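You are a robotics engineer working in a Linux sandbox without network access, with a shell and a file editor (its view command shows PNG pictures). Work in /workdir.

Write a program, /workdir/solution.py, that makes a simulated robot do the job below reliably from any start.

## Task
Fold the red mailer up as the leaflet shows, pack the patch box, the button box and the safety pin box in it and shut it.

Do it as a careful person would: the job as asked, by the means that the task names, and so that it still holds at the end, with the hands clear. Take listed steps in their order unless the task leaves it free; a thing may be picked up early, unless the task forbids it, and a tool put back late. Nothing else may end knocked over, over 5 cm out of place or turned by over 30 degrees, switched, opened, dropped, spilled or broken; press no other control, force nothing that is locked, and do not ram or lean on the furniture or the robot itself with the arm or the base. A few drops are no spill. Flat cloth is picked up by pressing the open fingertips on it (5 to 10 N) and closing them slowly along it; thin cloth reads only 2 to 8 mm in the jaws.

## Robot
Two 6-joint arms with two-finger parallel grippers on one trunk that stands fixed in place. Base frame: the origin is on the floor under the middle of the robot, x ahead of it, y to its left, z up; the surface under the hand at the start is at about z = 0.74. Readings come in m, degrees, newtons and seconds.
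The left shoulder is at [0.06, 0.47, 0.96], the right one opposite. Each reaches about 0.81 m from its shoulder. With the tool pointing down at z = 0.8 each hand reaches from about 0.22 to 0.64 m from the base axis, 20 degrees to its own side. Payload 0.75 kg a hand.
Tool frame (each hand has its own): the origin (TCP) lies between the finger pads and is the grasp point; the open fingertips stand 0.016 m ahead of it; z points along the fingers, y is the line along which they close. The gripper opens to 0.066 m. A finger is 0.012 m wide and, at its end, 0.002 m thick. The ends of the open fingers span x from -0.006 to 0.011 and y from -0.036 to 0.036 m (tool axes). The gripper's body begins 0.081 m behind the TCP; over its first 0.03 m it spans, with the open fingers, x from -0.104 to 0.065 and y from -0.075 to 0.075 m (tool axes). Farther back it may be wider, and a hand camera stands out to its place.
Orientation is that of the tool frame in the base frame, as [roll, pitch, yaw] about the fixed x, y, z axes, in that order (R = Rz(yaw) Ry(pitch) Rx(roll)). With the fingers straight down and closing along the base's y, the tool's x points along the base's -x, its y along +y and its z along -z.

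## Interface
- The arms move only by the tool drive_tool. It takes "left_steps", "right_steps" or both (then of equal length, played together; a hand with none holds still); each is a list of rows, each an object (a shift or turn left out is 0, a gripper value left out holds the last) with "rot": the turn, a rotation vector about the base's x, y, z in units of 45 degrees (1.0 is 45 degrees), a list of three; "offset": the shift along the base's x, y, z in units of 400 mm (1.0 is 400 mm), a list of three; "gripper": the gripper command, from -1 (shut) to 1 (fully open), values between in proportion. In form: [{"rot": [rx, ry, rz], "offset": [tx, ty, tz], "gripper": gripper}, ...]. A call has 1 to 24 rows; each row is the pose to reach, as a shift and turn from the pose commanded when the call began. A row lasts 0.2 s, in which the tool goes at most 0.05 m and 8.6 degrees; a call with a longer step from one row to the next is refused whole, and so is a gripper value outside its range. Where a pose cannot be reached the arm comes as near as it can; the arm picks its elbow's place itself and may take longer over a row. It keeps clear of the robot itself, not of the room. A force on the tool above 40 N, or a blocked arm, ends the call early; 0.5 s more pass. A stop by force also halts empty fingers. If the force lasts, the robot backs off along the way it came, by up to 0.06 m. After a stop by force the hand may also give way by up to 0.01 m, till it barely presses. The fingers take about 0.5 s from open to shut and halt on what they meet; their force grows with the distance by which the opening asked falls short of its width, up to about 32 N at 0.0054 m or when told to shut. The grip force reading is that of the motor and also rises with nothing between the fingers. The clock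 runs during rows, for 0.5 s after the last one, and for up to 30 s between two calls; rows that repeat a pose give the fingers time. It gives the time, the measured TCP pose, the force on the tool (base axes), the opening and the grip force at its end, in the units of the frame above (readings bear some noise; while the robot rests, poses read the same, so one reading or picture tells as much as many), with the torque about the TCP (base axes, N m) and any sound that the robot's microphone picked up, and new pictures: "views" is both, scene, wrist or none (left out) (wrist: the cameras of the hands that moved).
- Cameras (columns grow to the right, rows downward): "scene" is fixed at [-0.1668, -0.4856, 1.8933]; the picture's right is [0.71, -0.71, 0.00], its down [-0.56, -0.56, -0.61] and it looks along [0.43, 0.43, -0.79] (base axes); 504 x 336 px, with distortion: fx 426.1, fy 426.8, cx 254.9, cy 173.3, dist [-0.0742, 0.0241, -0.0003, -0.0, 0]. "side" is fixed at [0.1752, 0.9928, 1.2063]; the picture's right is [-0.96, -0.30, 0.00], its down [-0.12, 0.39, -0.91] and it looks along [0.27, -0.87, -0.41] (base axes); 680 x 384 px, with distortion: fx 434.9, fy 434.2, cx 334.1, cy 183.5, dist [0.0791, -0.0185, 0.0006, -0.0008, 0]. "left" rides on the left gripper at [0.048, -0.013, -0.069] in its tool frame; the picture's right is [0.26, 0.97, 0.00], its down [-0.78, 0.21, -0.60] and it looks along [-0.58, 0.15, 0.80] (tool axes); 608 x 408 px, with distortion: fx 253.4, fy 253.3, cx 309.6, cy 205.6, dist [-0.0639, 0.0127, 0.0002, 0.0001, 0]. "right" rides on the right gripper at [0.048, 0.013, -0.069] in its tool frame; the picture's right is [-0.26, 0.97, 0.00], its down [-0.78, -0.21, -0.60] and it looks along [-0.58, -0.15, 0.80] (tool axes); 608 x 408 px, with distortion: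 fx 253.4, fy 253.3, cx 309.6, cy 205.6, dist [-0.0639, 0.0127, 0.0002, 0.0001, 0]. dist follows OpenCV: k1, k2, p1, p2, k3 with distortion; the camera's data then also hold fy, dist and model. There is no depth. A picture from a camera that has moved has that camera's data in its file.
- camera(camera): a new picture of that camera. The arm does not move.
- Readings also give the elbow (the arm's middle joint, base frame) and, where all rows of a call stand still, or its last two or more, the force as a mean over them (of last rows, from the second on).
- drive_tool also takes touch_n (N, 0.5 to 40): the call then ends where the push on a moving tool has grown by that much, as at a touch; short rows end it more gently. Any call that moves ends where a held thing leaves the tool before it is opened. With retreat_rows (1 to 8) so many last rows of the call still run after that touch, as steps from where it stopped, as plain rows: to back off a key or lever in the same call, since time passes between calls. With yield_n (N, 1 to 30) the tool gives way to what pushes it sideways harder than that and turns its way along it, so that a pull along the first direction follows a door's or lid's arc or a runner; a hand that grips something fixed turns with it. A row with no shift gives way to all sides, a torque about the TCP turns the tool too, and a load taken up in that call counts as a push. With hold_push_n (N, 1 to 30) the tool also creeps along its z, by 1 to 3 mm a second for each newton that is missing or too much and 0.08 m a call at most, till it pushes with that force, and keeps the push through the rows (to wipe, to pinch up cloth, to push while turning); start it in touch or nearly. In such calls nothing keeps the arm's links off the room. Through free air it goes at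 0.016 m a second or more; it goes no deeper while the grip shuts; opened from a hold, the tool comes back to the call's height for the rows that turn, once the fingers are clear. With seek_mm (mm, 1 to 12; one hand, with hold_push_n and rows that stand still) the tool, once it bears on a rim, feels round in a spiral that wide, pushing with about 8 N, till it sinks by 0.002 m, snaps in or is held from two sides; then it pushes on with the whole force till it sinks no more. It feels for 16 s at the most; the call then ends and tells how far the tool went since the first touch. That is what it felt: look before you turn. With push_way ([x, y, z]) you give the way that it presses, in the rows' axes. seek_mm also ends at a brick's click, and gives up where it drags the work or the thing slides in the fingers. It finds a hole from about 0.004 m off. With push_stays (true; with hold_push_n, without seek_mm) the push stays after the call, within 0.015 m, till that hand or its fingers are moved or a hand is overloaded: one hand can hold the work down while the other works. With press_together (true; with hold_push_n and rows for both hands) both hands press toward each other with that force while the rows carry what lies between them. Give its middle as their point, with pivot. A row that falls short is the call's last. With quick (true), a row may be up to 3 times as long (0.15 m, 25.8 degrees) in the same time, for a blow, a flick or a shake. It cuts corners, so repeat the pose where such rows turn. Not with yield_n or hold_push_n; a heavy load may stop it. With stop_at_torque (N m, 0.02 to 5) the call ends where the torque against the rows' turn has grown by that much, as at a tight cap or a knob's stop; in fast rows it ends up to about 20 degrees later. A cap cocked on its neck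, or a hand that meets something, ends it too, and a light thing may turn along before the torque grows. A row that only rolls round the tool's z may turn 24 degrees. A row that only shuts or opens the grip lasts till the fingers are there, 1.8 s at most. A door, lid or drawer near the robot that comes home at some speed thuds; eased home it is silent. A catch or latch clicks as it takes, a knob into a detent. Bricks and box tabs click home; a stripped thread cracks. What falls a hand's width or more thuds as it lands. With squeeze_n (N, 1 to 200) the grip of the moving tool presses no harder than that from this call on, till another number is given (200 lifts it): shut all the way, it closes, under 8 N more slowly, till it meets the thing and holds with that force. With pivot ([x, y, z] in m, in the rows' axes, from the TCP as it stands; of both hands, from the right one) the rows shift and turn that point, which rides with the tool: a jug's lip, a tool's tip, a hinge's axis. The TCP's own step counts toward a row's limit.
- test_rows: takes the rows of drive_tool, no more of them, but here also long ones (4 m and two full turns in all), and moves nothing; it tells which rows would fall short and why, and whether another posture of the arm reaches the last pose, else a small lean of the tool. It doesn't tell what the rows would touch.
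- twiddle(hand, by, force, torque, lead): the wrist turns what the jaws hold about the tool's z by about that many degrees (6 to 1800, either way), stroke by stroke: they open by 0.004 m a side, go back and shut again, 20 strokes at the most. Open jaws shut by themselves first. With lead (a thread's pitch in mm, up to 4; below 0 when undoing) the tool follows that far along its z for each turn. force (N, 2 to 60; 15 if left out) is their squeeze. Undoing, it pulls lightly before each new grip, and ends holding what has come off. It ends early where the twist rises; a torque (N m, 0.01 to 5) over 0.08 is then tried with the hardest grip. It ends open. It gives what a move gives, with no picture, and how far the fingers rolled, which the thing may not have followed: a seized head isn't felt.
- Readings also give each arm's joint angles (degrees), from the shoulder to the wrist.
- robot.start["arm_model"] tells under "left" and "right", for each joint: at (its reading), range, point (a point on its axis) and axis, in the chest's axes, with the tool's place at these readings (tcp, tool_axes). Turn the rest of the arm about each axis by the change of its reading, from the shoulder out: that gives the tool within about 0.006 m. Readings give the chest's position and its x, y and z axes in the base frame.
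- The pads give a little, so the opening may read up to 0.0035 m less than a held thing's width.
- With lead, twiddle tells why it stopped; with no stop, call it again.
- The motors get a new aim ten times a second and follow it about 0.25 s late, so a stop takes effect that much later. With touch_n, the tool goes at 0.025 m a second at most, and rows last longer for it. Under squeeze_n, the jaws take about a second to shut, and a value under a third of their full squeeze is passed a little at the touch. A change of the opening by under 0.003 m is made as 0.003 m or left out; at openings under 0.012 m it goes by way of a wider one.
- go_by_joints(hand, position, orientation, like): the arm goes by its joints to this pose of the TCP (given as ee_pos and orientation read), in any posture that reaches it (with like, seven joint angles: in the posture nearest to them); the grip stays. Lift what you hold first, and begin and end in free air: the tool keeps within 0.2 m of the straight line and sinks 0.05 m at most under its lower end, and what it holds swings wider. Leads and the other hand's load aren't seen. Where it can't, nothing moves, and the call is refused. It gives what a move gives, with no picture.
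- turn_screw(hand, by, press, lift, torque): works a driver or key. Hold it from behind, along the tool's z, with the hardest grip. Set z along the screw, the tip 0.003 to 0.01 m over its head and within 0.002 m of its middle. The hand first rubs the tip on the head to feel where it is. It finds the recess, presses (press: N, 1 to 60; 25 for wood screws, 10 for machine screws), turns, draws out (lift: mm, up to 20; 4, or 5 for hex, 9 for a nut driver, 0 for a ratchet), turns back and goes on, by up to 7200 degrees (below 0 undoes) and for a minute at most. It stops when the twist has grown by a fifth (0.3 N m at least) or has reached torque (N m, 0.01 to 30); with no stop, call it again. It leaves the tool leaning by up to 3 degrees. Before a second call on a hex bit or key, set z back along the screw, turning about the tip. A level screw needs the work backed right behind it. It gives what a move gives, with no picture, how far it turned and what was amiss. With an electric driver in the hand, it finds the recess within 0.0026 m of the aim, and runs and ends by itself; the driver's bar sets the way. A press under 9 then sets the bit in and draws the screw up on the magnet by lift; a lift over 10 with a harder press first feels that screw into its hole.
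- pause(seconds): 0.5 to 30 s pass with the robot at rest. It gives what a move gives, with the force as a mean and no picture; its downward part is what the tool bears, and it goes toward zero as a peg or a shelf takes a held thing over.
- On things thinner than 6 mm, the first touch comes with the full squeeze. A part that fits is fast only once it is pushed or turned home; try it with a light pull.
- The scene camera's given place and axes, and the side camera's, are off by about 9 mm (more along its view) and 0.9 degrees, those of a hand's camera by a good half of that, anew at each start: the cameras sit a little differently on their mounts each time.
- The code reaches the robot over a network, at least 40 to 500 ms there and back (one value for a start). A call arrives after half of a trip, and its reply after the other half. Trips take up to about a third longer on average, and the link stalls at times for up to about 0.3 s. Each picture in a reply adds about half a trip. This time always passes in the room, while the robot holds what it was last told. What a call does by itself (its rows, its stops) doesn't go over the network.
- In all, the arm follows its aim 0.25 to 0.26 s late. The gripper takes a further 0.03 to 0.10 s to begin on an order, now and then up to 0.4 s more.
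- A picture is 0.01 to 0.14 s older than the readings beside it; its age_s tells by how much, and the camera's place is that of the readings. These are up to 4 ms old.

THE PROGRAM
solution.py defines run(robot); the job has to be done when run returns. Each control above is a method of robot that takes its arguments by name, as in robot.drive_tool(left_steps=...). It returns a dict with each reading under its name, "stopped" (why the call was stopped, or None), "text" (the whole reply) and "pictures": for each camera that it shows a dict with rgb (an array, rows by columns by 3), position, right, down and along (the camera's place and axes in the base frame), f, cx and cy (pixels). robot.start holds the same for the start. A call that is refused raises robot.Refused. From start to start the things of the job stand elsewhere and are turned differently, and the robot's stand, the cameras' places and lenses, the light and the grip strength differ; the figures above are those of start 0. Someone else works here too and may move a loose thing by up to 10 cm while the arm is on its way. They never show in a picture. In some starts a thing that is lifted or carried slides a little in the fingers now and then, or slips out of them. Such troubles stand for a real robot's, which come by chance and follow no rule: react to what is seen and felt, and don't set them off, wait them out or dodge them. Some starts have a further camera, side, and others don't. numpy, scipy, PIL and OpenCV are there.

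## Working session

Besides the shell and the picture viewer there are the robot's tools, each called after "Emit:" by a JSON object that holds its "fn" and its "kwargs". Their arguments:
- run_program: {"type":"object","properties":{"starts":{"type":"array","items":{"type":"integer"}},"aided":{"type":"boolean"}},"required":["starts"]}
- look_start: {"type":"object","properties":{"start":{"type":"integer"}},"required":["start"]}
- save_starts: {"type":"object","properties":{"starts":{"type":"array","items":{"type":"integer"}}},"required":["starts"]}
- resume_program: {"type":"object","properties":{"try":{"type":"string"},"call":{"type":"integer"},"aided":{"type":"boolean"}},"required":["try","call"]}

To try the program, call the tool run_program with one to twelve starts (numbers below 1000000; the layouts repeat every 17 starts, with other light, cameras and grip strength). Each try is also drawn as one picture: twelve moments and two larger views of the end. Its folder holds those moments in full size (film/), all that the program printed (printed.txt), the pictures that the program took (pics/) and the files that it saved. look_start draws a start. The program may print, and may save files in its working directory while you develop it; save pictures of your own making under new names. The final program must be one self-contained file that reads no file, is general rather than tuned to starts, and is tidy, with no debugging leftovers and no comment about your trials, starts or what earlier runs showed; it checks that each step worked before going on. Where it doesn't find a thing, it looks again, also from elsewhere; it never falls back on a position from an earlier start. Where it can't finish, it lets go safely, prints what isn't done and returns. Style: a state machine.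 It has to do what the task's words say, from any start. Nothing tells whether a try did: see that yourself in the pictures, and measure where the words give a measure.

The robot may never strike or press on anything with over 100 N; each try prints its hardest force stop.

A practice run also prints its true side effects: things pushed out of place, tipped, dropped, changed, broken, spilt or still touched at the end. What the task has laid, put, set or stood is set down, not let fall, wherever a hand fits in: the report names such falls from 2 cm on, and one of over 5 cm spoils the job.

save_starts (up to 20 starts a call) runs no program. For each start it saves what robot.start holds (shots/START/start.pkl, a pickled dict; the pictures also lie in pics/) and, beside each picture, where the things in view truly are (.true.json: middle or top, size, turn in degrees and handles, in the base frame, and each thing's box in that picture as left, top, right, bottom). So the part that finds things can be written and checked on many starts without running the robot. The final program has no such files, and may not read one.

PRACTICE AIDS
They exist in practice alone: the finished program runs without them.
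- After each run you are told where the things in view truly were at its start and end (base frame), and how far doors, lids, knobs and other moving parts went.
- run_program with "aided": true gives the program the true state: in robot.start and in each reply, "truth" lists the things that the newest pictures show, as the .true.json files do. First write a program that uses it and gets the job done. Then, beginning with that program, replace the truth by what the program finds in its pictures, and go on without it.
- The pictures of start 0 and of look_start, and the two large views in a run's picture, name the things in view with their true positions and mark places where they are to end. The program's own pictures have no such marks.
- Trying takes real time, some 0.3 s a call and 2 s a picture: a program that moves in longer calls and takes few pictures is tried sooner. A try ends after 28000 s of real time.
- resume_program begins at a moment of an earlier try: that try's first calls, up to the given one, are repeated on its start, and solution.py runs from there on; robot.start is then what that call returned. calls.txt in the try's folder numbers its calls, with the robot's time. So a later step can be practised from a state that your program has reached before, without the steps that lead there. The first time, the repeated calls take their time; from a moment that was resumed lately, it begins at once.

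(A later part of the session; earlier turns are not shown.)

```bash
cd /workdir; cat src/e_folds.py
```

```text
CENTROID, GYRATION = A([55, 0, 3]), 185


class Folds(Bench):
    """The steps that fold the mailer. Each tells whether it has worked."""

    def plan_drag(self, goal):
        """The spot from which the blank, trailing behind the fingers, turns most nearly as it should.

        Gives that spot and by how much the hand has to turn farther than the blank."""
        plans, R = [], aim(-90, 0)
        for spot in (A([x, 106, 3]) for x in (-94, -30, 30, 94, 185)):
            poses = [place.pose(spot + EZ * up, R) for place in (self.place, goal) for up in (90, 0)]
            if self.left.reaches(poses) and poses[0][0][0] > 0.28:
                way, lever = self.place.local(goal.at(spot)) - spot, spot - CENTROID
                trailing = math.degrees(np.cross(lever, way)[2] / (lever @ lever + GYRATION ** 2))
                plans.append((spot, wrap(goal.yaw - self.place.yaw) - trailing))
        if not plans:
            raise Trouble('the blank is out of reach')
        spot, missing = min(plans, key=lambda plan: abs(plan[1]))
        return spot, np.clip(0.7 * missing, -10, 10)

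    def drag(self, goal):
        """Slides the flat blank toward the goal under two fingertips."""
        arm, R, press = self.left, aim(-90, 0), -EZ * 13
        spot, extra = self.plan_drag(goal)

        def at(up, push=(0, 0, 0)):
            return spot + EZ * up, R, 60, push

        self.jump(arm, at(95))
        self.go(arm, at(95))
        self.survey(arm)
        self.go(arm, at(9))
        self.rig.settle(arm)
        self.go(arm, at(0), at(0, press), step=0.005)
        start, axes, grip, _ = self.place.pose(*at(0))
        way, turn = goal.at(spot) - start, wrap(goal.yaw - self.place.yaw) + extra
        way, push = 1.08 * way + 0.002 * unit(way), press + 10 * unit(way)
        self.rig.move(arm, (start, axes, grip, push), (start + way, rz(turn) @ axes, grip, push), step=0.01, turn=2)
        for _ in range(2):
            p, turned = arm.tip()
            lag, twist = (start + way - p) * [1, 1, 0], rotv(rz(turn) @ axes @ turned.T) * EZ
            farther = arm.goal[0] + 0.8 * lag, rotm(0.8 * twist) @ arm.goal[1], grip, push
            self.rig.move(arm, farther, step=0.005, turn=2)
        end = start + way, rz(turn) @ axes, grip
        self.rig.move(arm, end, (end[0] + EZ * 0.01, *end[1:]), (end[0] + EZ * 0.1, *end[1:]))
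        self.place = goal
        self.go(arm, ((-30, 0, 170), aim(-goal.yaw, 0), 66))
        self.survey(arm)

    def lever(self, arm, panel, edge, out, roll, lean, dip, angle, press, squeeze, wait):
        """Bends a flat panel up by its edge: one finger stands on the panel while the other squeezes the edge."""
        n = A([cosd(out), sind(out), 0])
        R = rot(n, lean) @ aim(out + 180, dip + self.vary(0, 0.6, -0.6, 1.2), roll)
        z = 2.05 + 4.9 * sind(abs(lean))

        def at(gap, up=0, bend=0, force=0, grip=66):
            push = -EZ * force - n * 3 * (grip < 66)
            return carried(panel, {panel: bend}, A([*edge, z + up]) + n * (gap - 33), R, grip, push)

        self.go(arm, at(3, 70))
        self.survey(arm)
        self.go(arm, at(3, 20), at(3, 5), step=0.015)
        self.rig.settle(arm)
        self.go(arm, at(3), at(3, force=press), step=0.005)
        self.go(arm, *[at(0.5, force=press, grip=48)] * 4, squeeze_n=squeeze)
        if self.pinches(arm, 51.5, 65):
            self.go(arm, *(at(0.5, 0, angle * share, press, 48) for share in (1 / 3, 2 / 3, 1)), turn=3)
            self.rig.wait(wait)
            worked, half = self.pinches(arm, 51.5, 65), angle / 2
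            self.go(arm, at(0.5, 0, half, press / 2, 48))
        else:
            worked, half = False, 0
        self.go(arm, at(3, 0, half, 2), at(3, 4, half), at(3, 30, half))
        self.go(arm, at(3, 70), squeeze_n=200)
        return worked

    def lift_wing(self):
        """Bends the lid's left wing up, so that it can serve as a handle."""
        if self.angles['back'] > 20:
            return True
        self.hold(self.right, on_flat_wall)
        self.jump(self.left, ((190, 120, 110), aim(-90, 0, -90)))
        if not self.lever(self.left, 'lw', (200, 151), 90, -90, -22, 2.2, 38, 13, 10, 3):
            return False
        self.angles['lw'] = 17
        return True

    def fold_back_wall(self):
        """Takes the lid by its wing and carries it far over, till the back wall stays upright."""
        arm, now = self.left, self.angles
        self.hold(self.right, on_flat_wall)

        def wing(back, bend, grip=0, off=0, out=0, lid=0):
            angles = dict(back=back, lid=lid, lw=bend)
            return carried('lw', angles, (195, 122 + out, 1.5 + off), aim(-90, 90, -90), grip)

        def scoop(y, z):
            return lower_at(A([195, y, z]), aim(-90, 60, -90), 66)

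        way_out = [((-10, 200, 200), aim(-100, 70, -90), 30), ((-120, 130, 200), aim(-110, 50, -90), 30)]
        if now['back'] < 20:
            self.go(arm, ((-20, 60, 130), aim(-90, 0, -90), 66))
            self.jump(arm, scoop(175, 90), flip=True)
            self.go(arm, scoop(165, 20))
            self.rig.settle(arm)
            self.go(arm, scoop(160, 5), scoop(135, 5), step=0.01)
            self.go(arm, wing(0, 35, 50, 22), wing(0, 35, 12, 3), wing(0, 35), step=0.005)
        else:
            self.jump(arm, way_out[1], flip=True)
            self.go(arm, way_out[0], *(wing(now['back'], 0, grip, out=out, lid=now['lid'])
                                       for grip, out in ((50, 60), (50, 0), (0, 0), (0, 0))))
        if not self.pinches(arm, 1, 9):
            self.back_off(arm)
            return False
        backs = [a for a in (15, 28, 40, 55, 70, 83, 95, 108, 120, 130, 140, 150, 157, 163) if a > now['back']]
        bends = np.interp(backs, (15, 95, 160), (35, 5, -24))
        self.go(arm, *map(wing, backs, bends), step=0.015)
        self.rig.wait(18)
        self.go(arm, wing(140, -14), wing(120, -5), wing(105, 0), wing(93, 0), step=0.015)
        self.go(arm, wing(93, 0, 40), wing(93, 0, 40, out=60))
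        now.update(back=85, lid=5, lw=0, lbe=-8, rbe=-8)
        self.go(arm, *way_out)
        self.jump(arm, FRONT_VIEW)
        self.survey(arm, back=(85, 70, 100, 55), lid=(5, 5, 5, 5))
        return now['back'] > 77

    def lift_front_edge(self):
        """Bends the front wall up by its notch, till a finger fits under it."""
        if self.angles['front'] > 20:
            return True
        self.hold(self.right, on_flat_wall)
        if not self.lever(self.left, 'front', (-123.5, 0), 180, 90, 0, 2.5, 34, 12, 12, 7):
            return False
        self.angles['front'] = 14
        return True

    def fold_front_wall(self):
        """Scoops the front wall up and pushes it far over, till it stays upright."""
        arm, y = self.left, -25
        self.hold(self.right, on_flat_wall)

        def low(x, z, tilt, grip=66):
            return lower_at(A([x, y, z]), aim(0, tilt, 90), grip)

        def pinch(front, grip=0, off=0):
            return carried('front', dict(front=front), (-114, y, 1.5 + off), aim(0, 90, 90), grip)

        def push(front, tilt):
            x, _, z = on('front', (-116, y, -0.5), dict(front=front))
            return low(x, z, tilt, 30)

        if self.angles['front'] < 35:
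            self.go(arm, low(-135, 70, 30), low(-142, 25, 50))
            self.rig.settle(arm)
            self.go(arm, low(-138, 5, 52), low(-116, 5, 52), step=0.008)
            self.go(arm, pinch(36, 50, 23), pinch(42, 12, 4), pinch(45), step=0.005)
            if not self.pinches(arm, 1, 12):
                self.back_off(arm)
                return False
            self.go(arm, pinch(58), pinch(72), pinch(85), step=0.008)
        else:
            self.go(arm, low(-125, 110, 25, 30), push(self.angles['front'] - 25, 25), push(85, 25), step=0.015)
        self.go(arm, push(100, 25), push(120, 35), push(140, 35), push(160, 32), step=0.008)
        self.rig.wait(16)
        self.go(arm, push(140, 35), push(115, 35), push(95, 35), push(80, 35), low(-85, 100, 30, 30), step=0.012)
        self.angles.update(front=87, lfe=-11, rfe=-11)
        self.go(arm, (*FRONT_VIEW, 36))
        self.survey(arm, front=(87, 72, 102, 55, 14))
        return self.angles['front'] > 77

    def shift_tray(self):
        """Takes the mailer by its front wall to the middle, where both hands reach its sides."""
        arm, R = self.left, aim(0, 0, 90)
        self.hands_off()
        self.rest(self.right)

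        def at(z, grip=0):
            return (-61, 35, z), R, grip

        self.jump(arm, FRONT_VIEW)
        self.go(arm, at(110, 36), at(55, 36), at(55), at(55), at(59))
        if self.pinches(arm, 1, 6):
            turned = Place(MIDDLE.x, 0.9 * self.place.y + 0.1 * MIDDLE.y, 0.15 * self.place.yaw)
            way = self.place.toward(turned, 0.5), turned, turned.toward(MIDDLE, 0.5, 1), MIDDLE
            self.rig.move(arm, *(place.pose(*at(59)) for place in way), step=0.012, turn=3)
            self.place = MIDDLE
        self.go(arm, at(55), at(55, 30), at(130, 30), ((-80, 200, 150), R, 30))
        self.stand_by(arm)
        self.survey(arm)
        return self.place.near(MIDDLE, 0.015, 5)

    def fold_ear(self, arm, wall):
        """Sweeps an ear in with the shut fingers and on beyond square, till it stays in; its wall tips out a bit."""
        s, k, ear = arm.s, 1 if wall == 'back' else -1, arm.side[0] + wall[0] + 'e'
        self.hold(self.other(arm), on_base)
        stand = min(self.angles[wall], 88)

        def at(a):
            azimuth = np.interp(a, (0, 90, 155), (-92, -88, -80) if k > 0 else (-87, -88, -96))
            point = on(ear, (k * 73, s * (95 + np.interp(a, (30, 100), (47, 36))), -3), {ear: a, wall: stand})
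            early = np.interp(a, (25, 55, 85), (1, 0.3, 0))
            return point + EZ * 5 * early, aim(s * azimuth, 56 - 6 * early, s * 32 * early * (k > 0))

        first = min(self.angles[ear], 85) - 20
        self.jump(arm, behind(70, *at(first)))
        self.go(arm, behind(70, *at(first)), at(first))
        self.go(arm, *(at(a) for a in (0, 25, 55, 85, 115, 140, 157) if a > first), step=0.01)
        self.rig.wait(6)
        self.go(arm, at(135), at(110), at(85), at(72), behind(70, *at(72)), step=0.012)
        self.stand_by(arm)
        self.angles[wall] = min(self.angles[wall], 78)
        self.survey(arm, **{ear: (89, 74, 104, 55, 30, 0)})
        return self.angles[ear] > 82

    def lean_lid_back(self, arm):
        """Bends the lid back by a wing, so that it stays out of the side walls' way, and sets the back wall upright."""
        s, now = arm.s, self.angles
        self.hold(self.other(arm), on_base)
        R = rz(-15 * s) @ aim(-90 * s, 90, -90 * s)

        def at(back, lid, grip=0, out=0):
            return carried('lid', dict(back=back, lid=lid), (195, s * (122 + out), 1.5), R, grip)

        back, lid = now['back'], now['lid']
        self.jump(arm, at(back, lid, out=90))
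        self.go(arm, at(back, lid, 50, 70), at(back, lid, 50), at(back, lid), at(back, lid))
        if self.pinches(arm, 1, 6):
            if lid > -8:
                self.go(arm, at(84, -15), at(88, -30), at(92, -45), step=0.008)
                self.rig.wait(4)
            self.go(arm, at(95, -30), at(98, -22), at(90, -15), step=0.01)
            back, lid = 90, -15
        self.go(arm, at(back, lid, 40), at(back, lid, 40, 90))
        self.stand_by(arm)
        self.survey(arm, back=(84, 76, 76), lid=(-13, -13, 3))
        return now['back'] > 68 and now['lid'] < -7

    def right_front_wall(self, arm):
        """Nudges the front wall upright, where folding its ears has tipped it outward."""
        self.hold(self.other(arm), on_base)

        def at(x):
            return A([x, arm.s * 89, 48]), aim(-90 * arm.s, 56)

        self.jump(arm, behind(60, *at(-95)))
        self.go(arm, behind(60, *at(-95)), at(-95))
        self.go(arm, at(-62), at(-80), step=0.007)
        self.go(arm, behind(60, *at(-80)))
        self.stand_by(arm)
        self.survey(arm, front=(87, 77))
        return self.angles['front'] > 81

    def hold_for_wall(self, arm):
        """Has the other hand hold its own side, so that front and back wall are upright and the side wall can pass."""
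        other = self.other(arm)
        if self.rolled(other):
            self.hold(other, round_wall)
        elif other.side not in self.holds:
            for tries_left in (2, 1, 0):
                if abs(self.angles['front'] - UPRIGHT) > 3:
                    self.hold(other, on_front_wall)
                self.hold(other, on_back_ear)
                self.survey(arm, back=(UPRIGHT,), front=(UPRIGHT,))
                if not tries_left or max(abs(self.angles[wall] - UPRIGHT) for wall in ('front', 'back')) < 3:
                    break
                self.let_go(other)
                self.survey(arm, other)
        self.rig.locking = arm

    @staticmethod
    def jaws(s, point, tilt, grip, end):
        """A pose for work on a side wall; end: +1 puts the upper fingertip at the point, -1 the lower one."""
        across = A([0, -s * cosd(tilt), sind(tilt)])
        return point - end * across * grip / 2, rot(EX, -s * tilt) @ rot(EY, -7) @ aim(-90 * s, 0, -90 * s), grip

    def raise_side_wall(self, arm):
        """Tips the tray till a finger fits under a side wall and carries that upright, so that it stays half raised."""
        s, other, (outer, inner) = arm.s, self.other(arm), (arm.side[0] + k for k in 'oi')
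        if self.angles[outer] > 30:
            return True
        self.hands_off()
        self.survey(arm, other)
        self.hold(other, on_front_wall)
        point, R, _, push = on_front_wall(-s, self.angles)[1][-1]

        def tipped(a):
            turn, edge = rot(EX, s * a), A([0, -s * 100, 0])
            return edge + turn @ (point - edge), turn @ R

        def scoop(y, z, tilt):
            return self.jaws(s, A([-25, s * y, z]), tilt, 66, -1)

        def pinch(a, b, grip=0, off=0, reach=52):
            point = on(inner, (-25, s * (178.2 + reach), 1.5 + off), {outer: a, inner: b})
            return self.jaws(s, point, 90 - a - b, grip, 0)

        self.jump(arm, scoop(275, 60, 45))
        self.go(arm, scoop(265, 20, 52), scoop(262, 7, 54))
        self.rig.settle(arm)
        self.go(other, tipped(0), tipped(7), turn=1)
        self.go(arm, scoop(232, 7, 54), step=0.01)
        self.go(other, tipped(0), (point, R, 0, push), turn=1)
        self.go(arm, pinch(12, 20, 50, 23), pinch(16, 20, 12, 4), pinch(18, 20), pinch(18, 20), step=0.006)
        if not self.pinches(arm, 1, 9):
            self.back_off(arm)
            return False
        self.go(arm, pinch(30, 20), pinch(45, 20), pinch(60, 17), pinch(75, 15), pinch(90, 13), step=0.012)
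        self.rig.wait(3)
        worked = self.pinches(arm, 1, 9)
        self.go(arm, pinch(70, 10), pinch(50, 8), pinch(50, 8, 30), pinch(50, 8, 30, reach=95), step=0.015)
        self.let_go(other)
        self.survey(arm, other, **{outer: (48, 30, 0), inner: (8, 5, 0)})
        return worked

    def roll_side_wall(self, arm):
        """Sweeps the inner wall over the ears and down, squeezes the double wall and slides its tabs to their slots."""
        s, (outer, top, inner) = arm.s, (arm.side[0] + k for k in 'oti')
        self.hold_for_wall(arm)

        def sweep(a, curl, tilt):
            reach = np.interp(curl, (92, 145), (52, 59))
            point = on(inner, (-25, s * (178.2 + reach), -0.5), {outer: a, top: curl / 2, inner: curl / 2})
            gap = np.interp(curl, (120, 160), (103.5, 101)) - s * point[1]
            return self.jaws(s, point, tilt, 66 if curl < 100 else min(66, gap / cosd(tilt)), 1)

        def astride(y, z, grip):
            return self.jaws(s, A([-25, s * y, z]), 0, grip, 0)

        lean, curl = self.angles[outer], self.angles[top] + self.angles[inner]
        if self.rolled(arm):
            self.jump(arm, astride(92, 120, 40))
            self.go(arm, astride(92, 120, 40), astride(92, 21, 40))
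        else:
            if curl < 40:
                stages = (lean - 8, curl, 58), (70, 25, 52), (86, 50, 40), (90, 70, 27), (90, 92, 17)
            else:
                stages = (lean - 5, curl - 20, 58), (70, curl - 5, 37), (90, min(curl, 99), 17)
            self.jump(arm, behind(40, *sweep(*stages[0])))
            self.go(arm, behind(40, *sweep(*stages[0])))
            self.go(arm, *(sweep(*stage) for stage in (*stages, (90, 120, 14), (90, 145, 9), (90, 160, 3))), step=0.008)
            self.go(arm, astride(92, 18, 14))
        for squeeze in (5, 8, 11):
            self.go(arm, *[astride(95, 21, 0)] * 3, squeeze_n=200)
            if not self.pinches(arm, 6, 12):
                break
            self.go(arm, *[astride(95, 21, 0)] * 3, squeeze_n=squeeze)
            if arm.squeeze > squeeze + 7:
                self.go(arm, *[astride(95, 21, 12)] * 3, *[astride(95, 21, 0)] * 7)
            self.go(arm, (*astride(95, 14, 0), -EZ * (squeeze - 5)), step=0.003)
            if arm.clicks:
                break
            self.go(arm, *[astride(95, 14, 13)] * 2, astride(95, 21, 13))
        self.go(arm, *[astride(95, 16, 24)] * 2, astride(92, 16, 40), astride(92, 120, 40), squeeze_n=200)
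        self.survey(arm, **{outer: (90, 50, 50), top: (80, 45, 20), inner: (100, 62, 45)})
        return self.rolled(arm)

    def rolled(self, arm):
        outer, top, inner = (self.angles[arm.side[0] + k] for k in 'oti')
        return arm.clicks > 0 or outer > 75 and top + inner > 155

    def lock_side_wall(self, arm):
        """Presses on top of the rolled wall; its tabs must have been heard to click home."""
        s = arm.s
        self.hold_for_wall(arm)

        def at(z, force=0):
            return (-25, s * 93, z), aim(0, 0, -90 * s), 0, -EZ * force

        self.jump(arm, at(120))
        for force in (22, 25):
            self.go(arm, at(120), at(84))
            self.rig.settle(arm)
            self.go(arm, at(76), at(75, force), step=0.004)
            self.go(arm, at(76), at(120), step=0.012)
            if arm.clicks:
                break
        self.stand_by(arm)
        self.survey(arm)
        if arm.clicks:
            self.angles.update({arm.side[0] + k: 90 for k in 'oti'})
        return arm.clicks > 0

    def work_tuck(self, arm, crease, bent, eased):
        """Takes the tuck flap by its end, bends this crease that far and lets go where it will about stay."""
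        s, before = arm.s, self.angles[crease]
        R, angle = aim(-90 * s, 90, 90 * s), before

        def at(a, grip=0, out=0):
            return carried('tuck', self.angles | {crease: a}, (283, s * (64 + out), 1.5), R, grip)

        self.stand_by(arm)
        self.jump(arm, at(angle, out=110))
        self.go(arm, at(angle, 50, 60), at(angle, 50), at(angle), at(angle))
        if self.pinches(arm, 1, 6):
            self.go(arm, *map(at, np.linspace(angle, bent, 7)[1:]), turn=8)
            self.rig.wait(2)
            self.go(arm, at((bent + eased) / 2), at(eased), turn=8)
            angle = eased
        self.go(arm, at(angle, 16), at(angle, 16, 90))
        self.stand_by(arm)
        self.survey(arm, **{crease: (eased, eased - 15, eased + 15, (eased + before) / 2, before)})

    def fold_tuck(self, arm):
        """Bends the tuck flap till it stays well turned in."""
        if self.angles['tuck'] < 45:
            self.hold(self.other(arm), round_front)
            self.work_tuck(arm, 'tuck', 112, 60)
        return self.angles['tuck'] > 45

    def tuck_outside(self):
        return self.angles['lid'] > 35 and self.angles['tuck'] < 80

    def lift_lid(self, arm):
        """Opens a lid again whose tuck flap has come down outside the front wall."""
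        if self.tuck_outside():
            self.hold(self.other(arm), on_wall)
            self.work_tuck(arm, 'lid', -25, 8)
        return not self.tuck_outside()

    def fold_wing(self, arm):
        """Rolls a wing of the lid over with one finger and squeezes it against the other, till it stays square."""
        s, wing, now = arm.s, arm.side[0] + 'w', self.angles
        if now[wing] > 80:
            return True
        self.let_go(arm)
        self.hold(self.other(arm), round_front)
        self.survey(arm)
        R, lid, give = rz(-15 * s) @ aim(-90 * s, 90, -90 * s), now['lid'], np.interp(now[wing], (10, 60), (1, 0.2))

        def at(a, forward=0, margin=66, out=0):
            height = 42 * sind(a) + (1.5 if a > 90 else -4) * abs(cosd(a))
            grip = min(66, height + 1.5 + margin) if a > 90 else 66
            point = 200, s * (87.2 + 42 * cosd(a) + 1.5 * sind(a) + out), 1.5 + height - grip / 2
            return carried('lid', dict(back=now['back'], lid=lid + give * forward), point, R, grip)

        first = min(now[wing], 85) - 25
        self.jump(arm, at(first, out=90))
        self.go(arm, at(first, out=50), at(first))
        self.go(arm, *(at(*stage) for stage in ((10, 8), (35, 16), (65, 16), (95, 14), (120, 12, 8), (142, 10, 2),
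                                                (160, 10, 0)) if stage[0] > first), step=0.01)
        self.rig.wait(2)
        self.go(arm, at(135, 10, 6), at(110, 10, 10), at(85, 10), at(70, 10), at(70, 10, out=90), step=0.012)
        self.stand_by(arm)
        self.survey(arm, **{wing: (90, 75, 105, 50, 0)})
        return now[wing] > 80

    def shut_lid(self, arm):
        """Brings the lid down with one finger on it and one on the tuck flap, which so goes behind the front wall."""
        s, now, other = arm.s, self.angles, self.other(arm)
        self.hands_off()
        self.survey(arm, other)
        self.hold(other, on_wall)

        def astride(lid, tuck, down, back, grip=None, tilt=0, push=(0, 0, 0)):
            angles = dict(back=90, lid=lid, tuck=tuck)
            flap, top = on('tuck', (247 + down, s * 20, -1), angles), on('lid', (247 - back, s * 20, -1), angles)
            if grip is None:
                grip, tilt = np.linalg.norm(top - flap), math.degrees(math.atan2(top[2] - flap[2], top[0] - flap[0]))
            half = A([cosd(tilt), 0, sind(tilt)]) * grip / 2
            return flap + half if down else top - half, rot(EY, -tilt) @ aim(-90 * s, 22), grip, push

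        lean = now['back'] + now['lid'] - 90
        path = [astride(lid, 90, 0, 38, 66, tilt, -EZ * force)
                for lid, tilt, force in ((74, 14, 3), (84, 5, 3), (92, 0, 4)) if lid > min(lean - 5, 80)]
        if lean < 60:
            path[:0] = [astride(max(lid, min(lean, 54)), tuck, down, back, push=(ahead, 0, -3))
                        for lid, tuck, down, back, ahead in ((30, 95, 40, 24, 1), (42, 112, 40, 34, 2),
                                                             (52, 120, 40, 40, 3), (58, 118, 38, 40, 3),
                                                             (65, 114, 34, 40, 3), (72, 110, 29, 40, 3))]
            if lean < 12:
                path.insert(0, astride(15, 78, 38, 0, 60, 0, -EZ * 2))
            path.insert(0, astride(lean, now['tuck'], 38, 0, 66))
        self.go(arm, ((20, s * 190, 270), aim(-90 * s, 35), 66), (path[0][0] + EZ * 30, *path[0][1:3]))
        self.go(arm, *path, step=0.007)
        self.rig.wait(8)
        point, R, grip, _ = astride(88, 90, 0, 38, 66)
        self.go(arm, (point, R, grip), (point + EZ * 15, R, grip), step=0.008)
        self.go(arm, (point + EZ * 110, R, grip))
        now.update(back=90, lid=90, tuck=90, lw=90, rw=90)
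        self.stand_by(arm, 80)
        self.let_go(other)
        self.stand_by(other, 80)
        self.survey(arm, other, lid=(91, 82, 65, 55, 35), tuck=(88, 96, 110, 55, 65))
        return now['lid'] > 87
```

```bash
cd /workdir; cat src/b2_models.py; cat oc.py sv.py sb.py mk.sh ed.py pm.py rep.sh
```

```text
def fit_shape(views, shape, x, slack, reaches):
    """Fits the parameters x of a jointed shape to its edges in several pictures, which may each be a little off.

    Gives the parameters, their spread, and for each edge point that was sought whether it was hit."""
    start, x, size = A(x, float), A(x, float), len(x)
    views = [copy.copy(view) for view in views]
    slack = np.concatenate([slack, *(np.repeat(view.slack, 3) for view in views)])
    gone = np.zeros(len(slack))
    for reach in reaches:
        Rs, ts = shape.frames(x)
        nudged = [shape.frames(x + e * 1e-4) for e in np.eye(size)]
        dR, dt = A([R - Rs for R, _ in nudged]) / 1e-4, A([t - ts for _, t in nudged]) / 1e-4
        rows, misses, seen = [np.zeros((0, len(slack)))], [[]], [np.zeros(0, bool)]
        for i, view in enumerate(views):
            pixels = int(np.clip(view.K[0, 0] * reach / np.linalg.norm(ts[0] - view.t), 3, 45))
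            for rate, part, P, along, outward in shape.edges(view, Rs, ts):
                if len(P) == 0:
                    continue
                Q = (P - view.t) @ view.R
                uv, n = view.normals(Q, along @ view.R, outward @ view.R)
                found, good = find_edges(view, uv, n, pixels, rate)
                G = view.gradients(Q, n)
                local = np.einsum('nj,njk->nk', P - ts[part], Rs[part])
                J = np.zeros((len(P), len(slack)))
                J[:, :size] = np.einsum('nj,mnj->nm', G @ view.R.T,
                                        np.einsum('mnjk,nk->mnj', dR[:, part], local) + dt[:, part])
                J[:, size + 6 * i:size + 6 * i + 6] = -np.hstack([G, np.cross(Q, G)])
                rows.append(J[good])
                misses.append(np.sum((found - uv) * n, 1)[good])
                seen.append(good)
        J, miss, step = np.vstack(rows), np.concatenate(misses), np.zeros(len(slack))
        for _ in range(8):
            left = miss - J @ step
            scale = max(0.6, 1.5 * np.median(abs(left))) if len(left) else 1
            weight = 1 / (1 + (left / scale) ** 2) ** 2 / (2 * scale) ** 2
            info = J.T @ (J * weight[:, None]) + np.diag(slack ** -2.0)
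            step = np.linalg.solve(info, J.T @ (weight * miss) - gone / slack ** 2)
        gone += step
        x = start + gone[:size]
        for view, v in zip(views, step[size:].reshape(-1, 6)):
            view.t, view.R = view.t + view.R @ v[:3], view.R @ rotm(v[3:])
    hit = np.concatenate(seen)
    hit[hit.copy()] = abs(miss - J @ step) < 1.2
    return x, np.sqrt(np.diag(np.linalg.inv(info)))[:size], hit


class Mailer:
    """The mailer as a jointed shape; its parameters are x, y, yaw and the angles of all creases."""

    names = list(PANELS)
    hulls = [cv2.convexHull(p[3].astype('float32'))[:, 0].astype(float) for p in PANELS.values()]
    part, points, normals, creased = outline_points()

    def frames(self, x):
        place, frames = Place(*x[:3]), panel_frames(dict(zip(self.names[1:], x[3:]))).values()
        return A([place.R @ R for R, _ in frames]), A([place.t + place.R @ (t + R[:, 2] * CARD / 2) for R, t in frames])

    def depth(self, eye, rays, Rs, ts):
        """How far along each ray the first panel lies."""
        first = np.full(len(rays), np.inf)
        for hull, R, t in zip(self.hulls, Rs, ts):
            origin, way = (eye - t) @ R, rays @ R
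            far = -origin[2] / (way[:, 2] + 1e-12)
            out = (np.roll(hull, -1, 0) - hull)[:, ::-1] * [1, -1]
            within = np.all((origin[:2] + way[:, :2] * far[:, None]) @ out.T < np.sum(out * hull, 1), 1)
            first = np.where(within & (far > 0), np.minimum(first, far), first)
        return first

    def edges(self, view, Rs, ts):
        """The edges in view: those with no card behind them, and cut edges that show as lines on card."""
        R = Rs[self.part]
        P = np.einsum('njk,nk->nj', R, self.points) + ts[self.part]
        out, up = np.einsum('njk,nk->nj', R, self.normals), R[:, :, 2]
        along, ray, far = np.cross(up, out), P - view.t, np.linalg.norm(P - view.t, axis=1)
        across = np.cross(along, ray)
        across *= (np.sign(np.sum(across * out, 1)) / np.linalg.norm(across, axis=1))[:, None]
        pixel, band = far / view.K[0, 0], CARD * abs(np.sum(across * up, 1))
        facing = (np.sum(ray * out, 1) < 0) & ~self.creased
        inner, here, close, outer = (self.depth(view.t, ray + across * (gap + k * pixel)[:, None], Rs, ts) * far - far
                                     for gap, k in ((0, -3), (-0.0002, 0), (0.0006, 0), (CARD / 2, 2.5)))
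        outer = np.minimum(close, outer)
        shown = (here > -0.003) & np.isfinite(inner) & view.sees(P)
        rim = shown & np.isinf(outer)
        line = shown & facing & (outer > 0.008) & ~rim & (band > 0.5 * pixel) & (band < 6.5 * pixel)
        edge = P + across * np.where(self.creased, CARD / 2, band * np.where(facing, -0.1, 0.5))[:, None]
        return [(card_on_light, self.part[rim], edge[rim], along[rim], across[rim]),
                (cut_on_card, self.part[line], P[line], along[line], across[line])]

    def belied(self, view, x):
        """For each panel, at how many points of its outline the picture has table inside or card outside."""
        _, part, P, _, across = self.edges(view, *self.frames(x))[0]
        if len(P) == 0:
            return np.zeros(len(self.names))
        step = across * 4 * np.linalg.norm(P - view.t, axis=1, keepdims=True) / view.K[0, 0]
        inner, outer = view.sample(view.project(A([P - step, P + step])))
        return np.bincount(part, is_table(inner) | (is_card(outer) & (outer[:, 0] > 45)), len(self.names))


def fit_mailer(views, place, angles, loose, far=0.012):
    """The mailer's place and crease angles as the pictures show them; loose: how far each angle may be off."""
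    shape = Mailer()
    creases = shape.names[1:]
    x, spread, hit = fit_shape(
        views, shape, [place.x, place.y, place.yaw] + [angles.get(k, 0) for k in creases],
        [far, far, far * 300] + [loose.get(k, 0.7) for k in creases], (far, far * 0.6, 0.005, 0.003, 0.002))
    wrong = sum(shape.belied(view, x) for view in views)
    sure = hit.sum() - wrong.sum() > 0.25 * len(hit) and max(*spread[:2], spread[2] / 500) < 0.002
    return dict(place=Place(*x[:3]), angles=dict(zip(creases, x[3:])), wrong=dict(zip(shape.names, wrong)),
                score=hit.sum() - 2 * wrong.sum(), sure=sure)


def amend(views, best, loose):
    """Improves a fit that the pictures belie, by trying other places and other angles for the creases in question."""
    for _ in range(5):
        place, angles, creases = best['place'], best['angles'], set()
        for panel in (panel for panel, count in best['wrong'].items() if count > 10):
            while panel:
                creases.add(panel)
                panel = PANELS[panel][0]
        fits = [fit_mailer(views, place, angles | {crease: angles[crease] + change}, loose | {crease: 6})
                for crease in creases - {'base'} for change in (-11, 11)]
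        if sum(best['wrong'].values()) > 50:
            fits += [fit_mailer(views, Place(*(A([place.x, place.y, place.yaw]) + change)), angles, loose)
                     for sign in (1, -1) for change in sign * np.diag([0.012, 0.012, 6])]
        fit = max(fits, key=lambda other: other['score'], default=best)
        if fit['score'] < best['score'] + 15:
            break
        best = fit
    return best


def cover_card(views, place, angles):
    """The place within a hand's breadth of this one at which the mailer covers the most card in the pictures."""
    flat, shifts = (np.stack(np.meshgrid(span, span, [0]), -1).reshape(-1, 3)
                    for span in (np.arange(-0.24, 0.32, 0.02), np.arange(-0.12, 0.125, 0.01)))
    P = np.vstack([flat[under_mailer(flat, [name])] @ R.T + t for name, (R, t) in panel_frames(angles).items()])
    options = []
    for yaw in place.yaw + np.arange(-32, 33, 4):
        Q = P @ rz(yaw).T + place.t + shifts[:, None]
        colours = [view.sample(view.project(Q)) * view.sees(Q)[..., None] for view in views]
        score = sum(is_card(c).sum(1) - is_table(c).sum(1) for c in colours)
        options.append((score.max(), Place(*(place.t + shifts[score.argmax()])[:2], yaw)))
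    return max(options, key=lambda option: option[0])[1]


class Carton:
    """One of the small boxes as a shape; its parameters are its place, its yaw and its pitch."""

    def __init__(self, name, size, paint):
        self.name, self.size, self.paint = name, A(size) / 1000, paint
        self.centre, self.yaw, self.pitch, self.on_card = None, 0.0, 0.0, False

    def frames(self, x):
        return A([rz(x[3]) @ rot(EY, x[4])]), A([x[:3]])

    def edges(self, view, Rs, ts):
        """The edges of its silhouette."""
        eye, half, found = (view.t - ts[0]) @ Rs[0], self.size / 2, []
        for i, j, k in ((0, 1, 2), (1, 2, 0), (2, 0, 1)):
            for a, b in ((1, 1), (1, -1), (-1, 1), (-1, -1)):
                if (a * eye[j] > half[j]) != (b * eye[k] > half[k]):
                    out = a * np.eye(3)[j] + b * np.eye(3)[k]
                    for s in np.arange(0.003 - half[i], half[i] - 0.002, 0.003):
                        found.append((out * half + s * np.eye(3)[i], np.eye(3)[i], out))
        P, along, out = (A(column) @ Rs[0].T for column in zip(*found))
        seen = view.sees(P + ts[0])
        return [(self.on_ground, np.zeros(seen.sum(), int), P[seen] + ts[0], along[seen], out[seen])]

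    def on_ground(self, c):
        """Rates each step of the profiles c as a change from this box, which may glare, to what it lies on."""
        own = self.paint(c)
        if self.on_card:
            ground, inside = is_card(c) & ~own, own | ((c.min(2) > 45) & (redness(c) < 0.1))
        else:
            ground, inside = (is_table(c) | is_card(c)) & ~own, own | is_white(c)
        ok = (inside[:, :-14] | inside[:, 2:-12] | inside[:, 4:-10]) & ground[:, 12:-2] & ground[:, 14:]
        tint = c / (c.sum(2, keepdims=True) + 12)
        score = np.where(ok, abs(tint[:, 5:-9] - tint[:, 9:-5]).sum(2), -9)
        beyond = tint[np.arange(len(c)), score.argmax(1) + 13]
        return score, 500 * abs(tint - beyond[:, None]).sum(2)

    def footprint(self, margin=(0, 0)):
        """Points that cover its outline from above."""
        x, y = self.size[:2] / 2 + margin
        grid = np.stack(np.meshgrid(np.linspace(-x, x, 9), np.linspace(-y, y, 5), [0]), -1).reshape(-1, 3)
        return self.centre + grid @ rz(self.yaw).T

    def moved(self, centre, yaw):
        other = copy.copy(self)
        other.centre, other.yaw = centre, yaw
        return other

    def covers(self, P, margin=(0, 0)):
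        """Which of the points lie over or under it."""
        return np.all(abs((P - self.centre) @ rz(self.yaw))[..., :2] < self.size[:2] / 2 + margin, -1)

    def fit(self, views, centre, yaw, held=False):
        """Takes the pose that the pictures show near the given one, if they show the box there."""
        fits = [fit_shape(views, self, [*centre, yaw, self.pitch if held else 0],
                          [far, far, 0.008 if held else 0.002, 8, 10 if held else 0.3], (far, far * 0.6, 0.003, 0.002))
                for far in (0.008, 0.018)]
        x, spread, hit = max(fits, key=lambda fit: fit[2].sum())
        if hit.sum() < (20 if held else 30) or max(spread[:2]) > 0.003:
            return False
        self.centre, self.yaw, self.pitch = x[:3], x[3], x[4]
        return True

    def find(self, views, height=0.0):
        """Searches the pictures for it, lying flat at this height over the table."""
        top = TABLE + height + self.size[2]
        own, other = np.zeros((2, *GRID.shape[:2]), 'float32')
        for view in views:
            c = from_above(view, top)
            paint = self.paint(c)
            label = is_white(c) & (cv2.blur(paint * 1.0, (15, 15)) > 0.04)
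            own += paint & (GRID[..., 0] < 0.72)
            other += 0.5 * label - ((is_table(c) | is_card(c)) & ~paint)
        half = self.size[:2] / 2
        for _ in range(3):
            _, centre, yaw = best_match(own + other, lambda P: np.where(
                np.all(abs(P) < half, -1), 1, -0.5 * np.all(abs(P) < half + 0.012, -1)), 0.07, range(0, 180, 6),
                cv2.blur(own, (15, 15)) > 0.08)
            if centre is None:
                break
            if self.fit(views, [*centre, top - self.size[2] / 2], yaw):
                return True
            own[np.linalg.norm(GRID - centre, axis=2) < 0.05] = 0
        return False


def from_above(view, height=TABLE):
    """The colours that a picture shows on a level plane, cell by cell; black where it does not see."""
    P = CELLS + EZ * (height - TABLE)
    steep = view.t[2] - height > 0.4 * np.linalg.norm(P - view.t, axis=2)
    return view.sample(view.project(P)) * (view.sees(P) & steep)[..., None]


def white_balance(view):
    """The gains that take a camera's colour cast out of its pictures, judged by the table in one of them."""
    c = from_above(view)[(abs(GRID[..., 0] - 0.45) < 0.15) & (abs(GRID[..., 1] - 0.1) < 0.45)]
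    red, green, blue = c.T
    c = c[(green > 40) & (green * green > 1.15 * red * blue)]
    return TABLE_TINT / np.median(c / c[:, 1:2], 0) if len(c) > 500 else np.ones(3)


def best_match(evidence, template, radius, yaws, allowed=True):
    """The score, the place and the yaw at which a template agrees best with the evidence on the grid."""
    span = np.arange(-round(radius / CELL), round(radius / CELL) + 1) * CELL
    P, best = np.stack(np.meshgrid(span, span, indexing='ij'), -1), (0, None, None)
    for yaw in yaws:
        kernel = template(P @ rz(yaw)[:2, :2]).astype('float32')
        score = cv2.filter2D(evidence.astype('float32'), -1, kernel, borderType=cv2.BORDER_CONSTANT) * allowed
        if score.max() > best[0]:
            best = score.max(), GRID[np.unravel_index(score.argmax(), score.shape)], yaw
    return best


def under_mailer(P, names=PANELS, margin=0.0):
    """Which of the points, given in metres in the mailer's frame, lie on these panels of the flat blank."""
    within = np.zeros(P.shape[:-1], bool)
    for name, hull in zip(Mailer.names, Mailer.hulls):
        if name in names:
            out = A([unit(d) for d in np.roll(hull, -1, 0) - hull])[:, ::-1] * [1, -1]
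            within |= np.all(P[..., :2] @ out.T < np.sum(out * hull, 1) + margin, -1)
    return within


def gap_to_mailer(P, place, angles):
    """How near the points come to any panel."""
    P, gap = place.local(P) / 1000, np.inf
    for hull, (R, t) in zip(Mailer.hulls, panel_frames(angles).values()):
        Q, out = (P - t) @ R, A([unit(d) for d in np.roll(hull, -1, 0) - hull])[:, ::-1] * [1, -1]
        beside = (Q[:, :2] @ out.T - np.sum(out * hull, 1)).max(1)
        gap = min(gap, np.hypot(np.maximum(beside, 0), Q[:, 2] - CARD / 2).min() - CARD / 2)
    return gap


def find_blank(views):
    """Searches the pictures for the flat blank."""
    evidence = sum(is_card(c) * 1.0 - is_table(c) for c in map(from_above, views))
    score, centre, yaw = best_match(evidence, lambda P: under_mailer(P, margin=0.001), 0.33, range(-180, 180, 4))
    return Place(*centre, yaw) if score * CELL ** 2 > 0.04 else None


def bare_table(view):
    """The cells of the grid in which a picture shows the table's own colour."""
    c = cv2.blur(from_above(view), (2, 2))
    tint, green = c / (c.sum(2, keepdims=True) + 1e-6) - 1 / 3, is_table(c)
    if green.sum() < 500:
        return green & False
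    usual = np.median(tint[green], 0)
    return green & (np.linalg.norm(tint - usual, axis=2) < 0.55 * np.linalg.norm(usual))


def cells(grid, P):
    """The values of a grid at these points."""
    i, j = np.moveaxis(np.round((P[..., :2] - GRID[0, 0]) / CELL).astype(int), -1, 0)
    return grid[np.clip(i, 0, grid.shape[0] - 1), np.clip(j, 0, grid.shape[1] - 1)]


def clearance(free):
    """How far each cell of a grid lies from the nearest one that is not free."""
    return cv2.distanceTransform(free.astype('uint8'), cv2.DIST_L2, 5) * CELL


def make_cartons():
    return [Carton('patch box', (95, 52, 16), is_yellow), Carton('button box', (70, 46, 16), is_blue),
            Carton('safety pin box', (60, 40, 16), is_green)]


"oc.py run_start [first last] : offline replay of the first calibration from the saved pictures"
import sys,glob,json,pickle,os,core
from core import *
np.set_printoptions(precision=1,suppress=True,linewidth=190)
def load(f):
    d=json.load(open(f[:-4]+'.json')); d['rgb']=cv2.imread(f)[...,::-1].copy(); return d
def replay(d,verbose=True,nth=0):
    n=d.split('start')[1]
    S=pickle.load(open('shots/%s/start.pkl'%n,'rb'))
    eyes=scene,L,R=SceneCamera(S),Arm('left',S),Arm('right',S)
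    fs=[f for f in sorted(glob.glob(d+'/pics/*.png'),key=lambda f:int(os.path.basename(f).split('_')[0])) if '/000_' not in f]
    sc=[i for i,f in enumerate(fs) if 'scene' in f]
    fs=fs[sc[2*nth]:sc[2*nth+1]+1]; looks=[]
    for f in fs:
        v=View(load(f)); eye=dict(scene=scene,left=L,right=R)[f.split('_')[-1][:-4]]; q=None; v.rgb*=eye.gains
        if eye is not scene:
            Rt=v.R@eye.lens_given[0].T; q=eye.inverse(v.t-Rt@eye.lens_given[1],Rt); eye.q=eye.aim=q; eye.find_fingers(v)
        v.slack=eye.slack; looks.append((eye,q,v))
    place=find_blank([looks[0][2]]); places=[place]
    for _ in range(2):
        for e in eyes: e.sights=[]
        got=[]
        for e,q,v in looks:
            v.t,v.R=e.camera(q); got.append(sight(e,q,v,places[0],0))
        places,miss=calibrate(eyes,places)
        if verbose: print('miss %.2f'%miss,[len(e.sights) for e in eyes],places[0].x,places[0].y,places[0].yaw,[int(bool(g)) for g in got])
    if verbose:
      for eye in eyes:
        if eye.side!='scene':
            print(eye.side,'off',eye.offsets,'shift',eye.shift*1e3,'lens',(eye.lens_t-eye.lens_given[1])*1e3,np.degrees(rotv(eye.lens_R@eye.lens_given[0].T)),'tip',(eye.lens_t+eye.lens_R@eye.tip_t)*1e3,np.degrees(rotv(eye.lens_R@eye.tip_R)))
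            F=A(eye.finger_fits); print(np.c_[F[:,:3]*1e3,np.degrees(F[:,3:])] if len(F) else 'no fingers')
        for q,index,fit,root in eye.sights:
            t,R=eye.camera(q); pl=places[index]; dR=R.T@pl.R@fit['R'].T; v=np.append(R.T@(pl.t-t)-dR@fit['t'],rotv(dR))
            print(eye.side,index,fit['hits'],fit['found'],'z',root@v,'mm',(pl.t-t-R@fit['t'])*1e3,'deg',np.degrees(R@v[3:]))
    return eyes,looks,places,miss
if __name__=='__main__': replay(sys.argv[1],nth=int(sys.argv[2]) if sys.argv[2:] else 0)
"sv.py run n... : redo surveys, overlay (fit cyan/yellow) into v/a.png"
import sys,pickle,lab,solution
from solution import *
def load(f):
    d=pickle.load(open(f,'rb')); V=[]
    for x in d['views']:
        v=View.__new__(View); v.__dict__.update(x); v.rgb=v.rgb.astype('float32'); V.append(v)
    d['V']=V; d['pl']=Place(d['place']['x'],d['place']['y'],d['place']['yaw']); return d
def draw(v,place,ang,sc=2):
    im=cv2.resize((255*(v.rgb/255)**.7).astype('uint8')[...,::-1],None,fx=sc,fy=sc,interpolation=cv2.INTER_CUBIC); M=Mailer(); Rs,ts=M.frames([place.x,place.y,place.yaw]+[ang.get(k,0) for k in M.names[1:]])
    for (rate,part,P,al,ac),col in zip(M.edges(v,Rs,ts),((255,255,0),(0,255,255))):
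        for u in v.project(P): cv2.circle(im,tuple(((u+.5)*sc-.5).round().astype(int)),1,col,-1)
    return im
def redo(d):
    B=Bench.__new__(Bench); B.place=d['pl']; B.angles=dict(d['angles']); B.scene=None
    class R: look=staticmethod(lambda *e:d['V'])
    B.rig=R; return B,B.survey(*[None]*(len(d['V'])-1),**d['guess'])
if __name__=='__main__':
    rows=[]
    for n in sys.argv[2:]:
        d=load(lab.rd(sys.argv[1])+'/sv_%04d.pkl'%int(n)); B,b=redo(d); print(n,b['hits'],b['sought'],{k:(round(a),round(d['true'].get(k,999)),b['share'][k]) for k,a in b['angles'].items() if abs(a)>3})
        ims=[draw(v,b['place'],b['angles'],1.5) for v in d['V']]; H=max(i.shape[0] for i in ims); rows.append(np.hstack([np.pad(i,((0,H-i.shape[0]),(0,0),(0,0))) for i in ims]))
    W=max(r.shape[1] for r in rows); cv2.imwrite('v/a.png',np.vstack([np.pad(r,((0,0),(0,W-r.shape[1]),(0,0))) for r in rows]))
"sb.py runs... : all surveys again; prints those with errors"
from sv import *
import glob,time,multiprocessing as mp
cv2.setNumThreads(1)
def one(f):
    d=load(f); t=time.time()
    try: B,b=redo(d)
    except Trouble: return f,'TROUBLE',None
    e=exact_place(d['T']); T=d['true']
    bad={k:'%.0f/%.0f'%(a,T[k]) for k,a in B.angles.items() if k in T and abs(a-T[k])>(3 if k in('front','back','lid') else 6) and (k in d['guess'] or k in('front','back','lid') or abs(a-d['angles'][k])>5)}
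    return f,'s%d/%d t%.0f %s %s'%(b['score'],b['sought'],time.time()-t,'tilt' if d['T']['red mailer']['tilt'] else '',bad),(A([*e.local(B.place.t)[:2],B.place.yaw-e.yaw]),bool(bad))
if __name__=='__main__':
  with mp.Pool(2) as P:
    for run in sys.argv[1:]:
        R=P.map(one,sorted(glob.glob(lab.rd(run)+'/sv_*.pkl'))); med=np.median([r[2][0] for r in R if r[2]],0); print(run,len(R),'median',med.round(1))
        for f,s,x in R:
            if not x or x[1] or abs(x[0]-med).max()>2.5: print('  ',f[-8:-4],s,x and (x[0]-med).round(1))
#!/bin/bash
# mk.sh [run call [state]] : dev build (STOP env = state name at which to stop); mk.sh final : the real program
cd /workdir; for f in src/*.py; do cat $f; echo; echo; done | sed -e :a -e '/^\n*$/{$d;N;ba' -e '}' | cat -s | python3 -c "
import sys,re
s=sys.stdin.read(); s=re.sub(r'\n\n(def |class )',r'\n\n\n\1',s); s=re.sub(r'(\n +\S[^\n]*\n)\n([A-Z_]+[A-Z_, ]* = )',r'\1\n\n\2',s); sys.stdout.write(s)" > core.py
if [ "$1" = final ]; then cp core.py solution.py; else
R=None; [ -n "$1" ] && R="('$1',$2)"
{ cat core.py; echo "RESUME=$R; START=${3:-None}; STOP='$STOP'"; cat dev2.py; [ -f extra.py ] && cat extra.py; } > solution.py; fi
python3 -c "import solution"
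def sub(f,a,b,n=1):
    f=__import__('glob').glob('/workdir/src/'+f+'*.py')[0] if '.' not in f else f
    s=open(f).read(); assert s.count(a)>=1,(f,a); assert n==0 or s.count(a)==1,('ambiguous',f,a); open(f,'w').write(s.replace(a,b))
"pm.py run_start cols width name... : montage of pictures"
import sys,cv2,numpy as np
d='runs/'+sys.argv[1].replace('.','_start')+'/pics/'; C=int(sys.argv[2]); W=int(sys.argv[3]); ims=[]
for n in sys.argv[4:]:
    im=cv2.resize((255*(cv2.imread(d+n+'.png')/255)**.7).astype('uint8'),(W,W*2//3),interpolation=cv2.INTER_AREA); cv2.putText(im,n,(3,14),0,.5,(0,255,255),1); ims.append(im)
ims+=[ims[0]*0]*(-len(ims)%C)
cv2.imwrite('v/a.png',np.vstack([np.hstack(ims[i:i+C]) for i in range(0,len(ims),C)]))
#!/bin/bash
# rep.sh NNN : failures and last survey per start
for d in /workdir/runs/$1_start*; do echo "== ${d##*/} $(tail -1 $d/out.txt)"; grep -E "FAILED|Stopped|stopped|Gave|UNSEEN|Traceback|Error|unsettled|no fit|!!|short by" $d/out.txt | cut -c1-130; grep survey $d/out.txt | tail -1 | cut -c1-130; done
```

```bash
cd /workdir; ls runs/080_start72 | head; cat runs/080_start72/printed.txt; ls runs/080_start72/pics/*.png | sed 's/.*\///' | sort -n | tail -32 | tr '\n' ' '; sed -n '795,870p' runs/080_start72/calls.txt | cut -c1-150; nproc
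```

```text
calls.txt
film
film.png
pics
printed.txt
solution.py
Stopped while trying to see that the lid is open: stopped (right hand): the force on the tool passed its limit at 41 N (the readings are from after the stop); the commanded pose is now the measured one
Stopped while trying to see that the lid is open: stopped (right hand): the force on the tool passed its limit at 41 N (the readings are from after the stop); the commanded pose is now the measured one
Stopped while trying to see that the lid is open: stopped (right hand): the force on the tool passed its limit at 40 N (the readings are from after the stop); the commanded pose is now the measured one
Stopped while trying to see that the lid is open: stopped (right hand): the force on the tool passed its limit at 43 N (the readings are from after the stop); the commanded pose is now the measured one
Stopped while trying to see that the lid is open: stopped (right hand): the force on the tool passed its limit at 40 N (the readings are from after the stop); the commanded pose is now the measured one
Stopped while trying to see that the lid is open: stopped (right hand): the force on the tool passed its limit at 41 N (the readings are from after the stop); the commanded pose is now the measured one
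Gave up: could not see that the lid is open. Not done: see that the lid is open, shut the lid.
859_left.png 860_right.png 876_scene.png 877_left.png 878_right.png 880_scene.png 881_left.png 882_right.png 896_scene.png 897_left.png 898_right.png 900_scene.png 901_left.png 902_right.png 918_scene.png 919_left.png 920_right.png 922_scene.png 923_left.png 924_right.png 937_scene.png 938_left.png 939_right.png 941_scene.png 942_left.png 943_right.png 956_scene.png 957_left.png 958_right.png 960_scene.png 961_left.png 962_right.png 795 1497.6 s drive_tool
796 1499.4 s drive_tool
797 1503.4 s drive_tool
798 1505.9 s drive_tool
799 1514.5 s pause
800 1516.1 s drive_tool
801 1518.0 s drive_tool
802 1519.5 s go_by_joints
803 1522.1 s drive_tool
804 1524.1 s go_by_joints
805 1525.4 s go_by_joints
806 1526.5 s pause
807 1526.6 s camera
808 1526.7 s camera
809 1526.9 s camera
810 1529.6 s go_by_joints
811 1531.0 s go_by_joints
812 1532.1 s pause
813 1532.2 s camera
814 1532.5 s camera
815 1532.6 s camera
816 1538.8 s pause
817 1538.9 s camera
818 1539.0 s camera
819 1539.2 s camera
820 1548.2 s go_by_joints
821 1550.0 s drive_tool
822 1551.2 s drive_tool
823 1552.4 s drive_tool
824 1553.7 s drive_tool
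825 1555.5 s drive_tool
826 1556.4 s go_by_joints
827 1558.5 s go_by_joints
828 1561.4 s drive_tool
829 1563.4 s drive_tool
830 1565.9 s drive_tool
831 1567.9 s go_by_joints
832 1568.8 s go_by_joints
833 1570.4 s go_by_joints
834 1571.5 s pause
835 1571.6 s camera
836 1571.8 s camera
837 1572.0 s camera
838 1582.7 s pause
839 1582.8 s camera
840 1582.9 s camera
841 1583.1 s camera
842 1596.8 s go_by_joints
843 1598.6 s drive_tool
844 1599.8 s drive_tool
845 1601.7 s drive_tool
846 1602.5 s go_by_joints
847 1604.6 s go_by_joints
848 1607.5 s drive_tool
849 1609.5 s drive_tool
850 1612.0 s drive_tool
851 1614.0 s go_by_joints
852 1614.8 s go_by_joints
853 1616.5 s go_by_joints
854 1617.6 s pause
855 1617.7 s camera
856 1617.8 s camera
857 1618.0 s camera
858 1626.0 s pause
859 1626.1 s camera
860 1626.3 s camera
861 1626.5 s camera
862 1635.5 s go_by_joints
863 1637.4 s drive_tool
864 1638.6 s drive_tool
865 1639.8 s drive_tool
866 1641.1 s drive_tool
867 1643.0 s drive_tool
868 1643.8 s go_by_joints
869 1646.0 s go_by_joints
870 1648.8 s drive_tool
2
```

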